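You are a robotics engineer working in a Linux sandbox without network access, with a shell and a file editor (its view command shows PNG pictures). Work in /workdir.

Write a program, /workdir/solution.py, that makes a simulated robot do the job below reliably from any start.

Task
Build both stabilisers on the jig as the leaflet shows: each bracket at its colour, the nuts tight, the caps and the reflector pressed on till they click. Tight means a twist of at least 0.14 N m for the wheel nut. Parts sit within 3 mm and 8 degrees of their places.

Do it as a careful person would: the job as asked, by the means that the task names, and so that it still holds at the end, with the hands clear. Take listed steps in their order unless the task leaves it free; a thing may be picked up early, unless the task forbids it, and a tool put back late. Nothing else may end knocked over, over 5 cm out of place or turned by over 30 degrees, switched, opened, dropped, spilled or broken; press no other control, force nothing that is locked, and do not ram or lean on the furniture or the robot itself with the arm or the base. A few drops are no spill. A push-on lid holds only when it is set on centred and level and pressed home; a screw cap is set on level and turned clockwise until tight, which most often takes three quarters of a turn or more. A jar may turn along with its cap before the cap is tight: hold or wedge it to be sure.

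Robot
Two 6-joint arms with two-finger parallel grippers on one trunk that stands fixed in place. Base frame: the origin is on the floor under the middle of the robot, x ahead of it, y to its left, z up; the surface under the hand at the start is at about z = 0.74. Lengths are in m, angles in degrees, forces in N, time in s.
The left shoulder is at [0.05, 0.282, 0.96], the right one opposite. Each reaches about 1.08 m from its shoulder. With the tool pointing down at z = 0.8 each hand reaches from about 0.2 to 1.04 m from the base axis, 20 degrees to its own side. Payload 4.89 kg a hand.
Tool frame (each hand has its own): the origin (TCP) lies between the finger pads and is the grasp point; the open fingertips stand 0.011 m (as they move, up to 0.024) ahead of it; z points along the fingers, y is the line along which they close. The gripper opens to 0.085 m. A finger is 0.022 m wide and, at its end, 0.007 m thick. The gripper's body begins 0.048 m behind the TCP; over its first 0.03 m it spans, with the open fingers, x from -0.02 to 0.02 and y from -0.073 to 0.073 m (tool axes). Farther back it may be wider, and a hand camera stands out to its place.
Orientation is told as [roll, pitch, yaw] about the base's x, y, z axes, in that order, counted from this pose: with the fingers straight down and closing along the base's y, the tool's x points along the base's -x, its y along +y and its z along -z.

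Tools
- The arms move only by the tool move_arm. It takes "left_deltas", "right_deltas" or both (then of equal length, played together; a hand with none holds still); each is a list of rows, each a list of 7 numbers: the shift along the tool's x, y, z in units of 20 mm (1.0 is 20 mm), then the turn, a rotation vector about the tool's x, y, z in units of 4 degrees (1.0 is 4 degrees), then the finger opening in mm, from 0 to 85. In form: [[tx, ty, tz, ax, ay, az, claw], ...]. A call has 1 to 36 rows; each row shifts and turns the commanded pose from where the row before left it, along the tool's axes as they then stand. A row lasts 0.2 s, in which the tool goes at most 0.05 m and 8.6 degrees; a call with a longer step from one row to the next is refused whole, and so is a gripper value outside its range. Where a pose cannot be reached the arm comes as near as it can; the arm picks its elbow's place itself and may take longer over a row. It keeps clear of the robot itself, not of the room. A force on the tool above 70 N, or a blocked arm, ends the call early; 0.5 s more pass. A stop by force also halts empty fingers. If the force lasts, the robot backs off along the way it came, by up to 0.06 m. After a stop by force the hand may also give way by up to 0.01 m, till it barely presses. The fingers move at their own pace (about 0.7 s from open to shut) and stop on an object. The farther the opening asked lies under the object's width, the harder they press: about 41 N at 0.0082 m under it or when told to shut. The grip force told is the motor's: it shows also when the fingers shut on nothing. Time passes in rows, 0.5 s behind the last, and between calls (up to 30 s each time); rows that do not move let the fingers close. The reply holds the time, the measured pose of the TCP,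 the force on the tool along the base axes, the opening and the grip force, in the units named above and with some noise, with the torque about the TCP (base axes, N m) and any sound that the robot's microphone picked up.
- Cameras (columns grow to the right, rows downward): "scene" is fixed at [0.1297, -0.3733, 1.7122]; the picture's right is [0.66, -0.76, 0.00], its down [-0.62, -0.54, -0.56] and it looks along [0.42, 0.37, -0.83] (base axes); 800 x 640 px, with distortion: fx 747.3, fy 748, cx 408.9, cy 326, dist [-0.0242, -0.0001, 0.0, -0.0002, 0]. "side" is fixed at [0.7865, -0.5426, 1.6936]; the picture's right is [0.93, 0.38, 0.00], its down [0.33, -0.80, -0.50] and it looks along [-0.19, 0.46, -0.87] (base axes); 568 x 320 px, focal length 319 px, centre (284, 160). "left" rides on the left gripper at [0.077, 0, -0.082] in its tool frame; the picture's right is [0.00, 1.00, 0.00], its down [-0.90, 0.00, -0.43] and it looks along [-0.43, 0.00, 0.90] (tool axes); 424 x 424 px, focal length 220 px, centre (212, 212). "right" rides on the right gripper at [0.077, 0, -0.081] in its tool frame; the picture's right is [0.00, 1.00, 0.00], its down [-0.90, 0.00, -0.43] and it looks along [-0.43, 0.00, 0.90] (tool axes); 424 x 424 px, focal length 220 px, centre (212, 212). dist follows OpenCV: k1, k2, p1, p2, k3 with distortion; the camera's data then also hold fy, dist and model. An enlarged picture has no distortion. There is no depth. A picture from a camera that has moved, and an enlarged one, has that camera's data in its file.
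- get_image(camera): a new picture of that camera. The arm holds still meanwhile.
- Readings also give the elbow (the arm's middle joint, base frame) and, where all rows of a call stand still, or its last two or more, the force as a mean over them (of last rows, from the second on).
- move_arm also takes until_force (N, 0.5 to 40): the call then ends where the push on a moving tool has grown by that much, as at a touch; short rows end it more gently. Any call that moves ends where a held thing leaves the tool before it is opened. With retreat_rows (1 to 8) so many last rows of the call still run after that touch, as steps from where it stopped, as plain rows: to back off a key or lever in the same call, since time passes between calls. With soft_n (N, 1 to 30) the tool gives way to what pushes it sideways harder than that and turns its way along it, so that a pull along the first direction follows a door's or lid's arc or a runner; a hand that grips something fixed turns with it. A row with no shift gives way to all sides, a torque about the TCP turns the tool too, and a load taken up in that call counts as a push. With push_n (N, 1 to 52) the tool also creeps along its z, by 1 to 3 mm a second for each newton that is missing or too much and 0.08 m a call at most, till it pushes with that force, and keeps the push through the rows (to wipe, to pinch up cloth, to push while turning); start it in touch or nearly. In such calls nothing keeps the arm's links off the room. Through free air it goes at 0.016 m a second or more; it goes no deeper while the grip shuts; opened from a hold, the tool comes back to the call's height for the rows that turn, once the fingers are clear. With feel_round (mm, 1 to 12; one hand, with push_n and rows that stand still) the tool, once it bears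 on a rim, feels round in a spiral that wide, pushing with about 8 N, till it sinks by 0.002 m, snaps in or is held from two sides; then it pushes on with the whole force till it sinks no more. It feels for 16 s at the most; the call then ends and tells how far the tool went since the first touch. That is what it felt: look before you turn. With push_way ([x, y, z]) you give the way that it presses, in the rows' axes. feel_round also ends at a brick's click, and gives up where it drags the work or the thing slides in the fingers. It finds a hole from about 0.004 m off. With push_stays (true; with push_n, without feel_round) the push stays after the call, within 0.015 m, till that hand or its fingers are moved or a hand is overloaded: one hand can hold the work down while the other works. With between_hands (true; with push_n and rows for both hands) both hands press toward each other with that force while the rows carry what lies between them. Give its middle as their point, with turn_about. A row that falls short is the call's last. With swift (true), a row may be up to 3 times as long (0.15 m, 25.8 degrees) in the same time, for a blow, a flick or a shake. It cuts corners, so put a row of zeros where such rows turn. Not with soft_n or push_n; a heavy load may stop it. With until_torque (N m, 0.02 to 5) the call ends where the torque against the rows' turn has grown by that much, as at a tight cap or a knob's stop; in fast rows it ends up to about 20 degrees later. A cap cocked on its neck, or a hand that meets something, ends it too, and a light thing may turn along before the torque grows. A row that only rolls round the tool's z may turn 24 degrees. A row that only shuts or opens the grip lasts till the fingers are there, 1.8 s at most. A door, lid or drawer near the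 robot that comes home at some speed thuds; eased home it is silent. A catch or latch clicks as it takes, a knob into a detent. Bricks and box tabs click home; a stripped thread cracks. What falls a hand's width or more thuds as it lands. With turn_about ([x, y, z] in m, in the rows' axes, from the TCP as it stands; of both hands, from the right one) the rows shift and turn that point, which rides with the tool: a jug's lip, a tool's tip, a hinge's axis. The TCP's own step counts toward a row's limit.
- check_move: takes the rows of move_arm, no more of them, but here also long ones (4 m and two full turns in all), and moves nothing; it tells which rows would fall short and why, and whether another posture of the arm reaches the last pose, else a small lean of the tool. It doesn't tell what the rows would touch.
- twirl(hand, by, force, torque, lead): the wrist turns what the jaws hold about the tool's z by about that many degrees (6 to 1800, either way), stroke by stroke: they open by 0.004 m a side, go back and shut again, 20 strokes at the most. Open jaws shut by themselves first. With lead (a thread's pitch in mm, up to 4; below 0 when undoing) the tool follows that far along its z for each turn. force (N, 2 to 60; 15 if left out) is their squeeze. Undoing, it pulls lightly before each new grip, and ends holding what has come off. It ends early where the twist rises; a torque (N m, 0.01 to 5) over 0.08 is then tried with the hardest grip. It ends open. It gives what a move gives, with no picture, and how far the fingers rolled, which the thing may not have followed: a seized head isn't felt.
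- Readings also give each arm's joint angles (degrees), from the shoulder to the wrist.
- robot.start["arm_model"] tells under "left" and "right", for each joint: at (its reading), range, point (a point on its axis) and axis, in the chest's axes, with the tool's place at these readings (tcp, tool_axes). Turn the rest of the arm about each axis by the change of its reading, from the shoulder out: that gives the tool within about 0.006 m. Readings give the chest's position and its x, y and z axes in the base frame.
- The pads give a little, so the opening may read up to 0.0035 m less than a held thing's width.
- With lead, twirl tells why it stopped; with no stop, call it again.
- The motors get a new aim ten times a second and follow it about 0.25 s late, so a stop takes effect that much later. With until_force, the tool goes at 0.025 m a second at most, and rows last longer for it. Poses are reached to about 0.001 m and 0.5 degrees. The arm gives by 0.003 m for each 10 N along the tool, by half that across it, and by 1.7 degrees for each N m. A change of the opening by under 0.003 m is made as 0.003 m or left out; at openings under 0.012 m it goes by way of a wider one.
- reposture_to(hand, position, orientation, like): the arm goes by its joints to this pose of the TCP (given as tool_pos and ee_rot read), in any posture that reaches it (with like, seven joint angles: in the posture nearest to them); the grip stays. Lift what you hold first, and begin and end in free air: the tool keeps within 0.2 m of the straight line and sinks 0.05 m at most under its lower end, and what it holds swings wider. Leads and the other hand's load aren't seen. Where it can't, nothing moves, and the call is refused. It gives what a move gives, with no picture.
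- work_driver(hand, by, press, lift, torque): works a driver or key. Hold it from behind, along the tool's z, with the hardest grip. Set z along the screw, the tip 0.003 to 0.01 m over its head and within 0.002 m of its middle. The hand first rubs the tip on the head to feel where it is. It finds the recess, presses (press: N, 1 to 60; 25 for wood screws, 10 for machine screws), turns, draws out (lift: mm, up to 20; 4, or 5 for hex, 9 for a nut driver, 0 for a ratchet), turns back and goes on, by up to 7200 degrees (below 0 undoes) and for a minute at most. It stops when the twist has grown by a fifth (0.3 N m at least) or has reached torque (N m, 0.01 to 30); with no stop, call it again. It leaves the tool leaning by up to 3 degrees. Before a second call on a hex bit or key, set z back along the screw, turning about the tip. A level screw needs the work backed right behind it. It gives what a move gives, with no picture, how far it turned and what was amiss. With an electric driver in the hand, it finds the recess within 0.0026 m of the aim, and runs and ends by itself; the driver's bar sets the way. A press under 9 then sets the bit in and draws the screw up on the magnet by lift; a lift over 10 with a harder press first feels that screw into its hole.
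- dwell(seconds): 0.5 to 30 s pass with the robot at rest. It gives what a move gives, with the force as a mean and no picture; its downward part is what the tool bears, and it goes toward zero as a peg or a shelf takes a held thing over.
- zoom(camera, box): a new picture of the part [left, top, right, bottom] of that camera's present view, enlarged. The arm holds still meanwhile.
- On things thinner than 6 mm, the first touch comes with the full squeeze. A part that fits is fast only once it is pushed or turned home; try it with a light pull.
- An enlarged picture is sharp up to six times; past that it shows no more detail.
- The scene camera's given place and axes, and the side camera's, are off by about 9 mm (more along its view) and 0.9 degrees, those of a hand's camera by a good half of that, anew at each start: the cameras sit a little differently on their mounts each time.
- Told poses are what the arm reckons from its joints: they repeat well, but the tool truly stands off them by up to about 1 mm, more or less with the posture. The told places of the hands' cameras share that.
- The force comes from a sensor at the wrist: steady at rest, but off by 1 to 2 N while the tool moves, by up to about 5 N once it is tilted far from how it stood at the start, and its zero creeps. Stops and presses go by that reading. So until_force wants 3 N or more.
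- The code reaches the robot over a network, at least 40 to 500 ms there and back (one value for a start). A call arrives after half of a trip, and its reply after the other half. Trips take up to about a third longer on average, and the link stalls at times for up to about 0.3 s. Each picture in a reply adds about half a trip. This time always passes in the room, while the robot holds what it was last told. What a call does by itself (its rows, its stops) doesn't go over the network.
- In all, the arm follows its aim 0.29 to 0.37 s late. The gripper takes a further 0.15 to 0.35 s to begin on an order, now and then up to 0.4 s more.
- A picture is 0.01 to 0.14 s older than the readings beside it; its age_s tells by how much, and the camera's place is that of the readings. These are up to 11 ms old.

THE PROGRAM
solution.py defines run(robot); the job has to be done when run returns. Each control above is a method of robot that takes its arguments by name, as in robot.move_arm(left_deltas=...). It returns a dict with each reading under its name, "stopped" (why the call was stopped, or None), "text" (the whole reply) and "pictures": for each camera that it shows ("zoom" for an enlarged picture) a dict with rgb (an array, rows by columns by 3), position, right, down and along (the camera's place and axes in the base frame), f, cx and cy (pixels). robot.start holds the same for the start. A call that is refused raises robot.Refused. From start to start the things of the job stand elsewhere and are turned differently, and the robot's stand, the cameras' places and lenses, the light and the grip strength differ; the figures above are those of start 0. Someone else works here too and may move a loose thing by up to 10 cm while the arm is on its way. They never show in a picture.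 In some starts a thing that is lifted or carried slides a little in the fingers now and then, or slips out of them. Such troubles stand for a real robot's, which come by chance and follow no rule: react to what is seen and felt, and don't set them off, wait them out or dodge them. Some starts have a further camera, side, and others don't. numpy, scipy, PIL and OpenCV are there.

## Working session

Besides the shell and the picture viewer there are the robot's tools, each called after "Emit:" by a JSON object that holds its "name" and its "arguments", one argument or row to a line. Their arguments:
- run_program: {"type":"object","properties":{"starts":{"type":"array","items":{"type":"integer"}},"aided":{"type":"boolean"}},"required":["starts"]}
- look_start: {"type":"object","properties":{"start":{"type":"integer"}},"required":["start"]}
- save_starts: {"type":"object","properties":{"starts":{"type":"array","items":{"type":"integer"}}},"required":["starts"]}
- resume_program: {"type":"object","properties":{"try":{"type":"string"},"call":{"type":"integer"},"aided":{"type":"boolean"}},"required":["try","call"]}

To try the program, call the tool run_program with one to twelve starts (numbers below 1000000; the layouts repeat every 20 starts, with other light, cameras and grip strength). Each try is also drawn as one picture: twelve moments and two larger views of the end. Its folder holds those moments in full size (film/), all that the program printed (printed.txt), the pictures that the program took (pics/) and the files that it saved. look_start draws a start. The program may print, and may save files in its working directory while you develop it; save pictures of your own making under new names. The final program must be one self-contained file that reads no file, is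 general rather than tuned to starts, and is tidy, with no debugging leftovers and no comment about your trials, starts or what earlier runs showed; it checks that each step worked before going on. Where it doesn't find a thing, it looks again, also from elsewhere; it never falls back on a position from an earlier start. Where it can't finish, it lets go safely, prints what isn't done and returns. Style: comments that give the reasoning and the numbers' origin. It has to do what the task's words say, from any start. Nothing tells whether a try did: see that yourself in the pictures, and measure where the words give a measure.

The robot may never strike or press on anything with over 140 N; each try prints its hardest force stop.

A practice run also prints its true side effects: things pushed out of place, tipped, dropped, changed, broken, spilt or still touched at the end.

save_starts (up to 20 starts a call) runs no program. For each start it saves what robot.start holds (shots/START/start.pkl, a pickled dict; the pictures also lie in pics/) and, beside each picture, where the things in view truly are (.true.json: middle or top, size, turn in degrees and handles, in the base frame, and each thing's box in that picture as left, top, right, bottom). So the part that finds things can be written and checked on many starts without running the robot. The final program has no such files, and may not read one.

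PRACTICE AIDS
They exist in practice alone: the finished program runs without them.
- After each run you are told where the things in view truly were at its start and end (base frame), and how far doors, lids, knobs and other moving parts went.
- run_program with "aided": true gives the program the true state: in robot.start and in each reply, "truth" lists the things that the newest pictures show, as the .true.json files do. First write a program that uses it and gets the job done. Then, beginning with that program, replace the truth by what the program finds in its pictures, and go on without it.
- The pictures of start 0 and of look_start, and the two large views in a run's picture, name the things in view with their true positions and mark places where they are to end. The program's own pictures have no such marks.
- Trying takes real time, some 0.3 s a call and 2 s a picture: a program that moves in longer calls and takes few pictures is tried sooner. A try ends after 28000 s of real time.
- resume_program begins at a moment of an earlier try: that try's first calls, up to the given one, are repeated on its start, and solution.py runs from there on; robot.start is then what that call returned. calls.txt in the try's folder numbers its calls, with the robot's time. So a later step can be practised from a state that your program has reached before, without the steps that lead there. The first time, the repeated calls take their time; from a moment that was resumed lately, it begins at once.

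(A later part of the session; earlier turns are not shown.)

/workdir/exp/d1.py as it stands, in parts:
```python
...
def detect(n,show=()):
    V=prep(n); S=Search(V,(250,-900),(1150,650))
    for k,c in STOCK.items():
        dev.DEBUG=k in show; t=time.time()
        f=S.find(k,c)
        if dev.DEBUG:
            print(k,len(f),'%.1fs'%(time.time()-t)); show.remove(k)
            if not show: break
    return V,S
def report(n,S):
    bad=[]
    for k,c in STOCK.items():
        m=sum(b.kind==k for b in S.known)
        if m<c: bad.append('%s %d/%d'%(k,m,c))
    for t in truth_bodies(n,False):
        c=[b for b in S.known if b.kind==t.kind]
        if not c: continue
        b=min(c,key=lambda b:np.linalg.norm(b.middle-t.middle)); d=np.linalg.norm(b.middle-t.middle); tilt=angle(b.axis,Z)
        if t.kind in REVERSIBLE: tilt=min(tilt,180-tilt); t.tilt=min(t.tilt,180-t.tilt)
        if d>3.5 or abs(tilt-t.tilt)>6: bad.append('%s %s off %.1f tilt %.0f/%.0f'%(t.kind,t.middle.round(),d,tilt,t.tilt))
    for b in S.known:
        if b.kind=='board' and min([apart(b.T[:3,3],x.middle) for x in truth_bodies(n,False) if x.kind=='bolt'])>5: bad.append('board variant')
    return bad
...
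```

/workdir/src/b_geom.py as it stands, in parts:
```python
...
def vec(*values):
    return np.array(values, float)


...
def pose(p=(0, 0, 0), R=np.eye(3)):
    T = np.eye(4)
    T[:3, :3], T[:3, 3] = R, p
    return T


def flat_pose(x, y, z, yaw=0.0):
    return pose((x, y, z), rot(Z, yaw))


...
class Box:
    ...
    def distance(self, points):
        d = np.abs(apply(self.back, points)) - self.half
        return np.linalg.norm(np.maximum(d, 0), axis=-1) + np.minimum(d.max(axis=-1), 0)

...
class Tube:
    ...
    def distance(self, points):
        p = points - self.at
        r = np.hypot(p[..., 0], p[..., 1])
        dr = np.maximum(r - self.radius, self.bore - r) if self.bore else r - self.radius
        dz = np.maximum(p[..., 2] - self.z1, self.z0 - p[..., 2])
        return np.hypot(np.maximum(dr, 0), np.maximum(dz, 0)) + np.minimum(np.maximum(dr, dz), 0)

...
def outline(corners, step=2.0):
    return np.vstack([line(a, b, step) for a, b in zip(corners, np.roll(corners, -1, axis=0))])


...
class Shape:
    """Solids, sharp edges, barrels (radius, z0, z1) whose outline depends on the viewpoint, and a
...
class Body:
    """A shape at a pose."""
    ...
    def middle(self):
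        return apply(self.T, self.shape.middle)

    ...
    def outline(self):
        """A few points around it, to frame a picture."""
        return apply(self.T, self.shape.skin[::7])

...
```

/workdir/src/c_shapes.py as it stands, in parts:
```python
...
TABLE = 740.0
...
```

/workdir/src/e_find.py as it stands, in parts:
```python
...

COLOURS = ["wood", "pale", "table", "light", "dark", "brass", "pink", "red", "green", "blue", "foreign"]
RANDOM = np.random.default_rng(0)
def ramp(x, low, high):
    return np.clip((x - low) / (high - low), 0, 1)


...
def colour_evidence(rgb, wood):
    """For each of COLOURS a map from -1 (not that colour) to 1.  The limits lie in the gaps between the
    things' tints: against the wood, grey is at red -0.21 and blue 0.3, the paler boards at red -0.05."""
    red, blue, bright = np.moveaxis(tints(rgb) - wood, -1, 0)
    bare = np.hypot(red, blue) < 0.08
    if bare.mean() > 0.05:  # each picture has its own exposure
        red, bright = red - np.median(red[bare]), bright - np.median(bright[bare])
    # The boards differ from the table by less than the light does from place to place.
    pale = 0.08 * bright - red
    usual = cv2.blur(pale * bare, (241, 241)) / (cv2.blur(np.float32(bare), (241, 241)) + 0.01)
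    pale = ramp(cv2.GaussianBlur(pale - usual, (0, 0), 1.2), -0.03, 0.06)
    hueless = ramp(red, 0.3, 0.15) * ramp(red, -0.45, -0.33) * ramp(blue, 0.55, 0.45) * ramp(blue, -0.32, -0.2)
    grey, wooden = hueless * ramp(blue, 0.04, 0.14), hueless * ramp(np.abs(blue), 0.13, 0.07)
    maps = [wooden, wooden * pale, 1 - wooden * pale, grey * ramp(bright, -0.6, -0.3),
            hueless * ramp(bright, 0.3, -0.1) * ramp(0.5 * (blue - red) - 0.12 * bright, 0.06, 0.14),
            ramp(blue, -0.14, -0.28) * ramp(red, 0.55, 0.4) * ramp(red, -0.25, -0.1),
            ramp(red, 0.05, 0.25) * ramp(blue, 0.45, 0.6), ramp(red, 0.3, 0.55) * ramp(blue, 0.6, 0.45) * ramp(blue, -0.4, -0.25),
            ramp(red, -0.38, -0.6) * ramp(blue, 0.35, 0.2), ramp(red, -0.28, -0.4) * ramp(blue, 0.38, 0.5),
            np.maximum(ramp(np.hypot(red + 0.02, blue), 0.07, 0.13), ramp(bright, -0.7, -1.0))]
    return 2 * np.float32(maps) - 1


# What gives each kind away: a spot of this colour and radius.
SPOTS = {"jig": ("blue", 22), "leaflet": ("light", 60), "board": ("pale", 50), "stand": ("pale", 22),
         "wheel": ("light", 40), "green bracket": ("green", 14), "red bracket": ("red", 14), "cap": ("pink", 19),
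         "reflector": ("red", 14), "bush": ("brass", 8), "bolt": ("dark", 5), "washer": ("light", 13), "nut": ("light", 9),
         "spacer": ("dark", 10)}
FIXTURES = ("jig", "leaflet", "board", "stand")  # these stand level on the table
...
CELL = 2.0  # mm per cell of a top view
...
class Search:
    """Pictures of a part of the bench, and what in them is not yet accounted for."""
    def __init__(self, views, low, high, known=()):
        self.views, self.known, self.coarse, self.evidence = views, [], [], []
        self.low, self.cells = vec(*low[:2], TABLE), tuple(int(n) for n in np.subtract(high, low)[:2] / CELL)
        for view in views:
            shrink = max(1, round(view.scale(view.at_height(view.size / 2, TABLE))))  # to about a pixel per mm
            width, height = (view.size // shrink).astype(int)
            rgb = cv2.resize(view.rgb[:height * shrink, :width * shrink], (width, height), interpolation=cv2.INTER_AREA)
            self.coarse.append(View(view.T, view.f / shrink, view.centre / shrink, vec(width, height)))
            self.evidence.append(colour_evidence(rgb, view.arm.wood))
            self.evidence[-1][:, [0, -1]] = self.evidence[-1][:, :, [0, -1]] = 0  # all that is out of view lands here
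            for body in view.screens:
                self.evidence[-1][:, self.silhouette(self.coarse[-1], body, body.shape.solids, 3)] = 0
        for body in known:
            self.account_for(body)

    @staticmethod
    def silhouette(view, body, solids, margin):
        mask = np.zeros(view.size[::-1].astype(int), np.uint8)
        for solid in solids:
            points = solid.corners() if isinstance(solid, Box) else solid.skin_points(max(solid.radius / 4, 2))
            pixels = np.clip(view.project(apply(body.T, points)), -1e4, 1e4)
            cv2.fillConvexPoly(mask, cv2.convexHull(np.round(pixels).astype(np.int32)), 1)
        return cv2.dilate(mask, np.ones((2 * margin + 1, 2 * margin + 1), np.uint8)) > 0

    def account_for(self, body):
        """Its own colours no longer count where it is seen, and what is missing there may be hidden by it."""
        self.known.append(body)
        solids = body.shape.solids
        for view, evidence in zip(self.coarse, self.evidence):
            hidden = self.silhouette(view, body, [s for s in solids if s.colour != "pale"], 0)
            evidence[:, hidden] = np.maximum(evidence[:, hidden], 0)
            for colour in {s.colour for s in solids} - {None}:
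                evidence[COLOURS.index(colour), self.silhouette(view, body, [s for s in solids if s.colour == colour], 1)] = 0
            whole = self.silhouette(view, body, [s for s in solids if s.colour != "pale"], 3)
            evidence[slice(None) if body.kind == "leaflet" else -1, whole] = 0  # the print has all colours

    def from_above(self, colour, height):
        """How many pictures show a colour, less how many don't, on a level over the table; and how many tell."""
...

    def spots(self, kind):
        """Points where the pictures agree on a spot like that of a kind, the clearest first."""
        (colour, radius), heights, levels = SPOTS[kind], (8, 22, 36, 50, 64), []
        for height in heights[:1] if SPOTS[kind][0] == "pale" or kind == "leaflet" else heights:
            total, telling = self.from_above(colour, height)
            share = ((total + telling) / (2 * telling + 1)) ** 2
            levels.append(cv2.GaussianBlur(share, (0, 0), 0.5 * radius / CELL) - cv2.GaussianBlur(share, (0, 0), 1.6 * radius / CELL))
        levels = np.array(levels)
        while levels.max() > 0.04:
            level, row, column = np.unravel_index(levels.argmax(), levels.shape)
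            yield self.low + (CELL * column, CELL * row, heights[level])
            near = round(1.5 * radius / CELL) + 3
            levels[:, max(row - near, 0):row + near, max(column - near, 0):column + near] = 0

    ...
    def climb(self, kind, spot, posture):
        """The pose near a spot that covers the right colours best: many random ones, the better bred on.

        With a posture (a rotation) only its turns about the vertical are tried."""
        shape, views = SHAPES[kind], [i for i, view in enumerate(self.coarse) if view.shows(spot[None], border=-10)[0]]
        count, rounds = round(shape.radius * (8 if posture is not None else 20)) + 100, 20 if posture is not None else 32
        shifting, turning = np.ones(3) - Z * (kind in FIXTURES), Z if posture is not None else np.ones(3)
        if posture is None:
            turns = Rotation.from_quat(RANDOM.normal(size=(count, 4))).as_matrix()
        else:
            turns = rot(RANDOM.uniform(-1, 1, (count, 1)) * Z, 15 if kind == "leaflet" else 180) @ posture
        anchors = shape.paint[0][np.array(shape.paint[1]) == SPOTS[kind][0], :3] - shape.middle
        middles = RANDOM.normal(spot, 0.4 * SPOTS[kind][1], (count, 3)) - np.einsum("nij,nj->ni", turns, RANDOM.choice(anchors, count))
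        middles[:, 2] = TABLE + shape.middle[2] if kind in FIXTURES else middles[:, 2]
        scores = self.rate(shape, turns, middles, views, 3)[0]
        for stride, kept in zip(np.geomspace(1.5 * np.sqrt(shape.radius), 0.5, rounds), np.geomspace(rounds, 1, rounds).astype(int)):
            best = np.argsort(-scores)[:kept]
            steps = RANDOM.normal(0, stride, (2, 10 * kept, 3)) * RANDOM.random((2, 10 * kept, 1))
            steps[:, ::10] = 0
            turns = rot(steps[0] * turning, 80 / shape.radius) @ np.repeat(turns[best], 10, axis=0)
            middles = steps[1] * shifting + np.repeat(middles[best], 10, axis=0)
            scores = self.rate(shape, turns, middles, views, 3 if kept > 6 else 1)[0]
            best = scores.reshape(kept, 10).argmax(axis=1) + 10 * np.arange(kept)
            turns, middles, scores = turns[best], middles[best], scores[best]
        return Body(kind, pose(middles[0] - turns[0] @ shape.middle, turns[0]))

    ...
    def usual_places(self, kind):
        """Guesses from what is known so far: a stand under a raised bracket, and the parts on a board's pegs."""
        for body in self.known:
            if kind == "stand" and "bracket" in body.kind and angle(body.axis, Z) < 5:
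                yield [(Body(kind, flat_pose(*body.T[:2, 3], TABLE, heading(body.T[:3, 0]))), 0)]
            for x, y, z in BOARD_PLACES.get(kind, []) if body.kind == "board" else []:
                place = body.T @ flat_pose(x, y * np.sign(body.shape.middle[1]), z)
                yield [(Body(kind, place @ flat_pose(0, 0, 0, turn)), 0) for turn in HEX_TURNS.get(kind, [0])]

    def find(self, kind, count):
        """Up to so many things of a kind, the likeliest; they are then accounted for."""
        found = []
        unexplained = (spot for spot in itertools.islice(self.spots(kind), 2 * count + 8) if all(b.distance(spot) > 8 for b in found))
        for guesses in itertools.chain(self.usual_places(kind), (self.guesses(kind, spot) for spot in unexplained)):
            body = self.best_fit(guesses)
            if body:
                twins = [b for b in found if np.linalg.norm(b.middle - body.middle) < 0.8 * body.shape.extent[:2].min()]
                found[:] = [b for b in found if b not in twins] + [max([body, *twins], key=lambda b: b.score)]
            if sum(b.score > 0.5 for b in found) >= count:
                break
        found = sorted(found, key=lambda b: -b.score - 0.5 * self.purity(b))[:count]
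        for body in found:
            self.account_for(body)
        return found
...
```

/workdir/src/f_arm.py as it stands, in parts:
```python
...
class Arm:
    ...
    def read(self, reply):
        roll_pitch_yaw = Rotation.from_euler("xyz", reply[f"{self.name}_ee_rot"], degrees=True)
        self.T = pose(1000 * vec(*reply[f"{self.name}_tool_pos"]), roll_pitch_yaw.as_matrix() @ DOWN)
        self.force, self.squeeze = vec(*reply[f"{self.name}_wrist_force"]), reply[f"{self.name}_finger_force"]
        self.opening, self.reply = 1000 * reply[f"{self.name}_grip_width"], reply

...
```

```bash
cd /workdir && python3 - <<'E'
p='src/e_find.py'; s=open(p).read()
s=s.replace('''COLOURS = ["wood", "pale", "table", "light", "dark", "brass", "pink", "red", "green", "blue", "foreign"]''','''COLOURS = ["wood", "pale", "table", "light", "dark", "brass", "pink", "red", "green", "blue"]''')
s=s.replace('''ramp(red, -0.28, -0.4) * ramp(blue, 0.38, 0.5),
            np.maximum(ramp(np.hypot(red + 0.02, blue), 0.07, 0.13), ramp(bright, -0.7, -1.0))]''','''ramp(red, -0.28, -0.4) * ramp(blue, 0.38, 0.5)]''')
s=s.replace('''SPOTS = {"jig": ("blue", 22), "leaflet": ("light", 60), "board": ("pale", 50), "stand": ("pale", 22),
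         "wheel": ("light", 40), "green bracket": ("green", 14), "red bracket": ("red", 14), "cap": ("pink", 19),
         "reflector": ("red", 14), "bush": ("brass", 8), "bolt": ("dark", 5), "washer": ("light", 13), "nut": ("light", 9),
         "spacer": ("dark", 10)}''','''SPOTS = {"jig": ("blue", 22), "board": ("pale", 50), "stand": ("pale", 22), "wheel": ("light", 40),
         "green bracket": ("green", 14), "red bracket": ("red", 14), "cap": ("pink", 19), "reflector": ("red", 14),
         "bush": ("brass", 8), "bolt": ("dark", 5), "washer": ("light", 13), "nut": ("light", 9), "spacer": ("dark", 10)}''')
s=s.replace('''        self.low, self.cells = vec(*low[:2], TABLE), tuple(int(n) for n in np.subtract(high, low)[:2] / CELL)
        for view in views:''','''        self.confine(low, high)
        for view in views:''')
s=s.replace('''    @staticmethod
    def silhouette(''','''    def confine(self, low, high):
        self.low, self.cells = vec(*low[:2], TABLE), tuple(int(n) for n in np.subtract(high, low)[:2] / CELL)

    @staticmethod
    def silhouette(''')
s=s.replace('''            whole = self.silhouette(view, body, [s for s in solids if s.colour != "pale"], 3)
            evidence[slice(None) if body.kind == "leaflet" else -1, whole] = 0  # the print has all colours
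''','''            if body.kind == "leaflet":  # the print has all colours
                evidence[:, self.silhouette(view, body, solids, 3)] = 0
''')
s=s.replace('''    def spots(self, kind):''','''    def wood(self):
        """A top view of the table's level: 1 where all pictures show wood, -1 where none does, 0 where none tells."""
        total, telling = self.from_above("wood", 0)
        return total / (telling + 0.3)

    def table(self):
        """The corners of the table, as far as it is seen: most rows and columns of wood end there, or sooner."""
        count, labels, stats, _ = cv2.connectedComponentsWithStats(cv2.erode(np.uint8(self.wood() > 0.4), np.ones((7, 7))))
        wood = labels == 1 + stats[1:, cv2.CC_STAT_AREA].argmax()
        ends = [[np.flatnonzero(row)[[0, -1]] for row in rows if row.any()] for rows in (wood, wood.T)]
        low, high = ([np.percentile(np.array(e)[:, i], share) + margin for e in ends] for i, share, margin in ((0, 15, -3), (1, 85, 3)))
        return self.low[:2] + CELL * vec(*low), self.low[:2] + CELL * vec(*high)

    def clutter(self):
        """Boxes, 100 mm high, on whatever else hides the wood."""
        strange = np.uint8(self.wood() < -0.3)
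        for body in self.known:
            corners = cv2.convexHull(np.int32((body.outline() - self.low)[:, :2] / CELL))
            cv2.polylines(cv2.fillConvexPoly(strange, corners, 0), [corners], True, 0, round(100 / CELL))
        strange = cv2.morphologyEx(np.pad(strange[10:-10, 10:-10], 10), cv2.MORPH_OPEN, np.ones((5, 5)))
        return [Body("clutter", pose(self.low), Shape([Box(CELL * vec(x, x + width), CELL * vec(y, y + depth), (0, 100))]))
                for x, y, width, depth, _ in cv2.connectedComponentsWithStats(strange)[2][1:]]

    def leaflet_edges(self):
        """Guesses at the leaflets: their lower edge is where the wood ends along 420 mm, well before the table does."""
        wood, half, strip = self.wood(), round(210 / CELL), round(30 / CELL)
        pattern = np.full((2 * (half + strip), 2 * strip), 0.5, np.float32)
        pattern[strip:-strip, strip:] = -1
        match = cv2.filter2D(wood, -1, pattern / np.abs(pattern).sum(), borderType=cv2.BORDER_CONSTANT)[:, :-3 * strip]
        while match.max() > 0.25:
            row, column = np.unravel_index(match.argmax(), match.shape)
            match[max(row - 2 * half, 0):row + 2 * half] = 0
            yield [(Body("leaflet", flat_pose(*self.low + CELL * vec(column, row + slide, 0), yaw)), 0)
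                   for yaw in (0, 5, -5, 10, -10) for slide in (0, 8, -8)]

    def spots(self, kind):''')
s=s.replace('''heights, levels = SPOTS[kind], (8, 22, 36, 50, 64), []
        for height in heights[:1] if SPOTS[kind][0] == "pale" or kind == "leaflet" else heights:''','''levels = SPOTS[kind], []
        heights = [8] if colour == "pale" else range(8, self.ceiling, 14)
        for height in heights:''')
s=s.replace('''        self.views, self.known, self.coarse, self.evidence = views, [], [], []
''','''        self.views, self.known, self.coarse, self.evidence = views, [], [], []
        self.ceiling = 130 if known else 70  # a part may come to rest on what has been built
''')
s=s.replace("15 if kind == \"leaflet\" else 180)","180)")
s=s.replace('''        """Guesses from what is known so far: a stand under a raised bracket, and the parts on a board's pegs."""
''','''        """Guesses from what is known so far: a stand under a raised bracket, and the parts on a board's pegs."""
''')
s=s.replace('''    def find(self, kind, count):
        """Up to so many things of a kind, the likeliest; they are then accounted for."""
        found = []
        unexplained = (spot for spot in itertools.islice(self.spots(kind), 2 * count + 8) if all(b.distance(spot) > 8 for b in found))
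        for guesses in itertools.chain(self.usual_places(kind), (self.guesses(kind, spot) for spot in unexplained)):''','''    def find(self, kind, count):
        """Up to so many things of a kind, the likeliest; they are then accounted for."""
        found = []
        unexplained = (spot for spot in itertools.islice(self.spots(kind), 2 * count + 8) if all(b.distance(spot) > 8 for b in found))
        leads = itertools.chain(self.usual_places(kind), (self.guesses(kind, spot) for spot in unexplained))
        for guesses in self.leaflet_edges() if kind == "leaflet" else leads:''')
open(p,'w').write(s)
p='exp/d1.py'; s=open(p).read()
s=s.replace("S=Search(V,(250,-900),(1150,650))","S=Search(V,(150,-950),(1400,950)); S.tab=S.table(); S.confine(*S.tab)")
s=s.replace("    for b in S.known:\n        if b.kind=='board'","""    j=[b for b in S.known if b.kind=='jig'][0]
    bad.append('tab %s %s'%(S.tab[0]-j.T[:2,3].round(),S.tab[1]-j.T[:2,3].round()))
    for b in S.known:
        if b.kind=='leaflet': bad.append('L%s%.2f'%((b.T[:2,3]-j.T[:2,3]).round(),b.score))
    bad.append('clutter %s'%[tuple(int(v) for v in b.middle[:2]-j.T[:2,3]) for b in S.clutter() if b.middle[1]-j.T[1,3]>-450])
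    for b in S.known:
        if b.kind=='board'""")
open(p,'w').write(s)
E
cat exp/all.sh; bash exp/all.sh
```

```text
#!/bin/bash
cd /workdir/exp; export OMP_NUM_THREADS=1 OPENBLAS_NUM_THREADS=1
(timeout 540 python3 d1.py 0 1 2 3 4 5 6 7 8 9 > ../tmp/a.txt 2>&1 & timeout 540 python3 d1.py 10 11 12 13 14 15 16 17 18 19 > ../tmp/b.txt 2>&1; wait); cat ../tmp/a.txt ../tmp/b.txt
0 21s ['tab [-410.  -916.9] [294. 597.]', 'L[87. 22.]0.69', 'L[  84. -720.]0.66', 'clutter []'] min board 0.37 board 0.43 spacer 0.50
1 22s ['bolt [577. 238. 785.] off 5.2 tilt 0/0', 'cap [468. 398. 759.] off 4.6 tilt 0/17', 'tab [-412.  -913.3] [296. 598.]', 'L[ 75. -33.]0.56', 'L[  84. -710.]0.51', 'clutter []'] min cap 0.39 board 0.40 board 0.41
2 26s ['tab [-455. -862.] [295. 598.]', 'L[  85. -710.]0.82', 'L[95.  0.]0.77', 'clutter []'] min board 0.38 board 0.41 spacer 0.44
3 21s ['tab [-499.  -822.4] [295. 598.]', 'L[82.  3.]0.75', 'L[  85. -720.]0.82', 'clutter []'] min board 0.43 board 0.44 stand 0.56
4 31s ['tab [-458. -924.] [294. 598.]', 'L[  85. -708.]0.81', 'L[94.  2.]0.74', 'clutter []'] min board 0.45 jig 0.46 board 0.47
5 21s ['cap 1/2', 'cap [605. 308. 761.] off 433.7 tilt 0/26', 'tab [-499. -996.] [291. 598.]', 'L[  85. -710.]0.80', 'L[74.  7.]0.74', 'clutter []'] min board 0.39 board 0.41 stand 0.54
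6 21s ['tab [-499. -835.] [293. 599.]', 'L[  85. -710.]0.85', 'L[95. -1.]0.70', 'clutter []'] min board 0.44 board 0.45 bolt 0.52
7 22s ['tab [ -395. -1046.] [293. 598.]', 'L[  83. -710.]0.64', 'L[ 68. -37.]0.55', 'clutter []'] min board 0.41 board 0.46 leaflet 0.55
8 31s ['tab [-499. -854.] [293. 598.]', 'L[ 81. -18.]0.77', 'L[  85. -718.]0.77', 'clutter []'] min board 0.38 board 0.40 bolt 0.43
9 34s ['tab [-457. -928.] [293. 598.]', 'L[72. -8.]0.74', 'L[  84. -709.]0.70', 'clutter []'] min board 0.40 board 0.41 stand 0.48
480 MB
10 22s ['tab [-399. -834.] [293. 598.]', 'L[  84. -710.]0.68', 'L[55. 26.]0.58', 'clutter []'] min board 0.36 board 0.41 bolt 0.50
11 22s ['tab [-498. -853.] [294. 597.]', 'L[  85. -720.]0.87', 'L[79. 16.]0.75', 'clutter []'] min board 0.41 board 0.44 jig 0.53
12 22s ['tab [ -499. -1046.] [291. 598.]', 'L[95.  0.]0.79', 'L[  85. -720.]0.77', 'clutter []'] min board 0.42 board 0.42 bush 0.60
13 23s ['tab [-401. -836.] [295. 600.]', 'L[  85. -710.]0.67', 'L[94.  0.]0.67', 'clutter []'] min board 0.41 board 0.43 bolt 0.55
14 20s ['tab [-499. -838.] [295. 598.]', 'L[58. -8.]0.77', 'L[  85. -719.]0.76', 'clutter []'] min board 0.41 board 0.41 jig 0.53
15 21s ['tab [-499. -835.] [291. 599.]', 'L[  85. -721.]0.84', 'L[78.  1.]0.76', 'clutter []'] min board 0.46 board 0.47 spacer 0.52
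16 21s ['tab [-500. -836.] [294. 598.]', 'L[  85. -721.]0.86', 'L[84. 10.]0.72', 'clutter []'] min board 0.44 board 0.44 spacer 0.52
17 22s ['tab [-453. -862.] [293. 598.]', 'L[  83. -710.]0.86', 'L[94. -0.]0.77', 'clutter []'] min board 0.33 board 0.44 jig 0.56
18 19s ['tab [-455. -856.] [295. 600.]', 'L[  83. -710.]0.84', 'L[85. -6.]0.79', 'clutter []'] min board 0.40 board 0.41 bolt 0.52
19 21s ['tab [-450.  -962.2] [294. 598.]', 'L[62. -0.]0.79', 'L[  84. -711.]0.74', 'clutter []'] min board 0.39 board 0.45 stand 0.53
496 MB
```

```bash
cd /workdir && for n in 5 1; do OMP_NUM_THREADS=1 timeout 300 python3 exp/d1.py $n cap; done; OMP_NUM_THREADS=1 timeout 300 python3 exp/d1.py 1 bolt; cat exp/d4.py; OMP_NUM_THREADS=1 timeout 200 python3 exp/d4.py 5,605,308,761 1,468,398,759
```

```text
       [605.97 307.33 758.39] 8 131 [606.38 307.78 762.69] tilt 121 edge 0.31 pur 0.80 -4.0
       [608.1  308.27 756.76] 0 0 [606.7  308.71 762.52] tilt 0 edge 0.31 pur 0.74 -5.0
       [608.92 306.82 757.  ] 2 90 [607.16 306.88 758.75] tilt 93 edge 0.22 pur 0.91 None
       [609.31 308.   755.44] 8 49 [606.89 308.98 759.66] tilt 32 edge 0.24 pur 0.63 None
       [608.1  308.27 761.27] 0 180 [606.42 308.8  760.85] tilt 180 edge 0.22 pur 0.74 -1.5
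       [613.13 305.2  757.  ] 2 90 [613.7  304.71 757.81] tilt 89 edge 0.09 pur 0.48 None
       [ 562.6  -123.52  748.51] 8 177 [ 562.72 -123.57  753.74] tilt 177 edge 0.50 pur 0.78 -5.0
       [ 562.68 -123.31  755.58] 0 0 [ 562.78 -123.6   753.23] tilt 0 edge 0.86 pur 0.91 0.5
       [ 563.81 -123.68  750.32] 2 90 [ 562.69 -123.53  748.67] tilt 91 edge 0.19 pur 0.88 None
       [ 562.35 -123.42  744.01] 8 3 [ 562.79 -123.6   753.69] tilt 0 edge 0.85 pur 0.91 0.0
       [ 562.68 -123.31  760.09] 0 180 [ 562.87 -123.59  753.58] tilt 180 edge 0.39 pur 0.78 0.5
       [ 568.32 -123.67  750.32] 2 90 [ 566.25 -123.53  745.62] tilt 89 edge 0.24 pur 0.74 None
       [605.11 306.25 756.5 ] 8 159 [604.89 305.68 761.22] tilt 156 edge 0.38 pur 0.84 -3.0
       [606.22 307.38 759.65] 0 0 [605.46 308.88 763.59] tilt 0 edge 0.32 pur 0.78 -4.0
       [607.76 308.11 757.75] 2 90 [607.2  307.36 762.16] tilt 90 edge 0.17 pur 0.84 -3.0
       [605.09 304.61 752.3 ] 8 21 [605.51 307.76 760.47] tilt 26 edge 0.78 pur 0.91 0.0
       [606.22 307.38 764.16] 0 180 [605.4  309.06 760.86] tilt 180 edge 0.23 pur 0.75 0.0
       [612.27 308.05 757.75] 2 90 [611.37 307.98 763.31] tilt 90 edge 0.14 pur 0.53 -5.0
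cap 2 1.8s
       [ 396.16 -256.98  748.53] 8 179 [ 396.33 -256.87  753.21] tilt 178 edge 0.38 pur 0.83 -5.0
       [ 396.11 -256.81  754.47] 0 0 [ 396.26 -257.35  753.61] tilt 0 edge 0.81 pur 0.89 0.0
       [ 396.08 -254.58  750.09] 2 90 [ 396.05 -254.9   751.21] tilt 90 edge 0.24 pur 0.84 None
       [ 396.17 -256.91  744.02] 8 1 [ 396.26 -257.34  753.57] tilt 0 edge 0.81 pur 0.87 0.0
       [ 396.11 -256.81  758.98] 0 180 [ 396.36 -256.69  753.22] tilt 180 edge 0.27 pur 0.82 4.5
       [ 396.05 -250.07  750.09] 2 90 [ 396.4  -253.07  759.47] tilt 90 edge 0.19 pur 0.57 -5.0
       [469.27 398.1  752.54] 8 168 [470.06 396.94 757.65] tilt 164 edge 0.45 pur 0.84 -3.5
       [469.49 397.67 758.4 ] 0 0 [467.89 398.04 763.54] tilt 0 edge 0.38 pur 0.74 -5.0
       [470.74 398.86 750.85] 2 90 [470.62 397.39 757.54] tilt 90 edge 0.32 pur 0.80 -5.0
       [469.85 397.39 748.12] 8 12 [468.79 397.82 758.47] tilt 17 edge 0.86 pur 0.86 0.0
       [469.49 397.67 762.91] 0 180 [467.86 397.91 761.  ] tilt 180 edge 0.28 pur 0.71 1.0
       [471.32 394.38 750.85] 2 90 [471.27 395.37 750.19] tilt 91 edge 0.21 pur 0.71 None
cap 2 0.9s
       [579.08 237.12 785.  ] 0 0 [577.66 237.89 784.2 ] tilt 0 edge 0.56 pur 0.47 1.0
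       [579.08 237.12 785.  ] 0 0 [577.69 237.88 784.17] tilt 0 edge 0.60 pur 0.46 1.0
       [579.08 237.12 785.  ] 0 0 [577.74 237.87 784.17] tilt 0 edge 0.59 pur 0.47 1.0
       [ 568.17 -150.23  785.  ] 0 0 [ 566.82 -149.77  784.22] tilt 0 edge 0.52 pur 0.52 1.0
       [ 568.17 -150.23  785.  ] 0 0 [ 566.83 -149.75  784.23] tilt 0 edge 0.53 pur 0.52 1.0
       [ 568.17 -150.23  785.  ] 0 0 [ 566.83 -149.76  784.26] tilt 0 edge 0.54 pur 0.52 1.0
bolt 2 0.6s
from d1 import *
ims=[]
for a in sys.argv[1:]:
    n,x,y,z=map(int,a.split(',')); V=prep(n); B=load_det(n); p=vec(x,y,z); k=0
    for v in V:
        if v.shows(p[None],border=40)[0] and k<3:
            c=v.cropped(p+np.array([[-45,-45,0],[45,45,0],[45,-45,0],[-45,45,0]]),0); im=overlay(c,B,B,k=2)[::-1,::-1]; ims.append(cv2.resize(im,(300,300))); k+=1
    ims+=[ims[-1]*0]*(3-k)
mont(ims,'/workdir/tmp/v.png',6)
```

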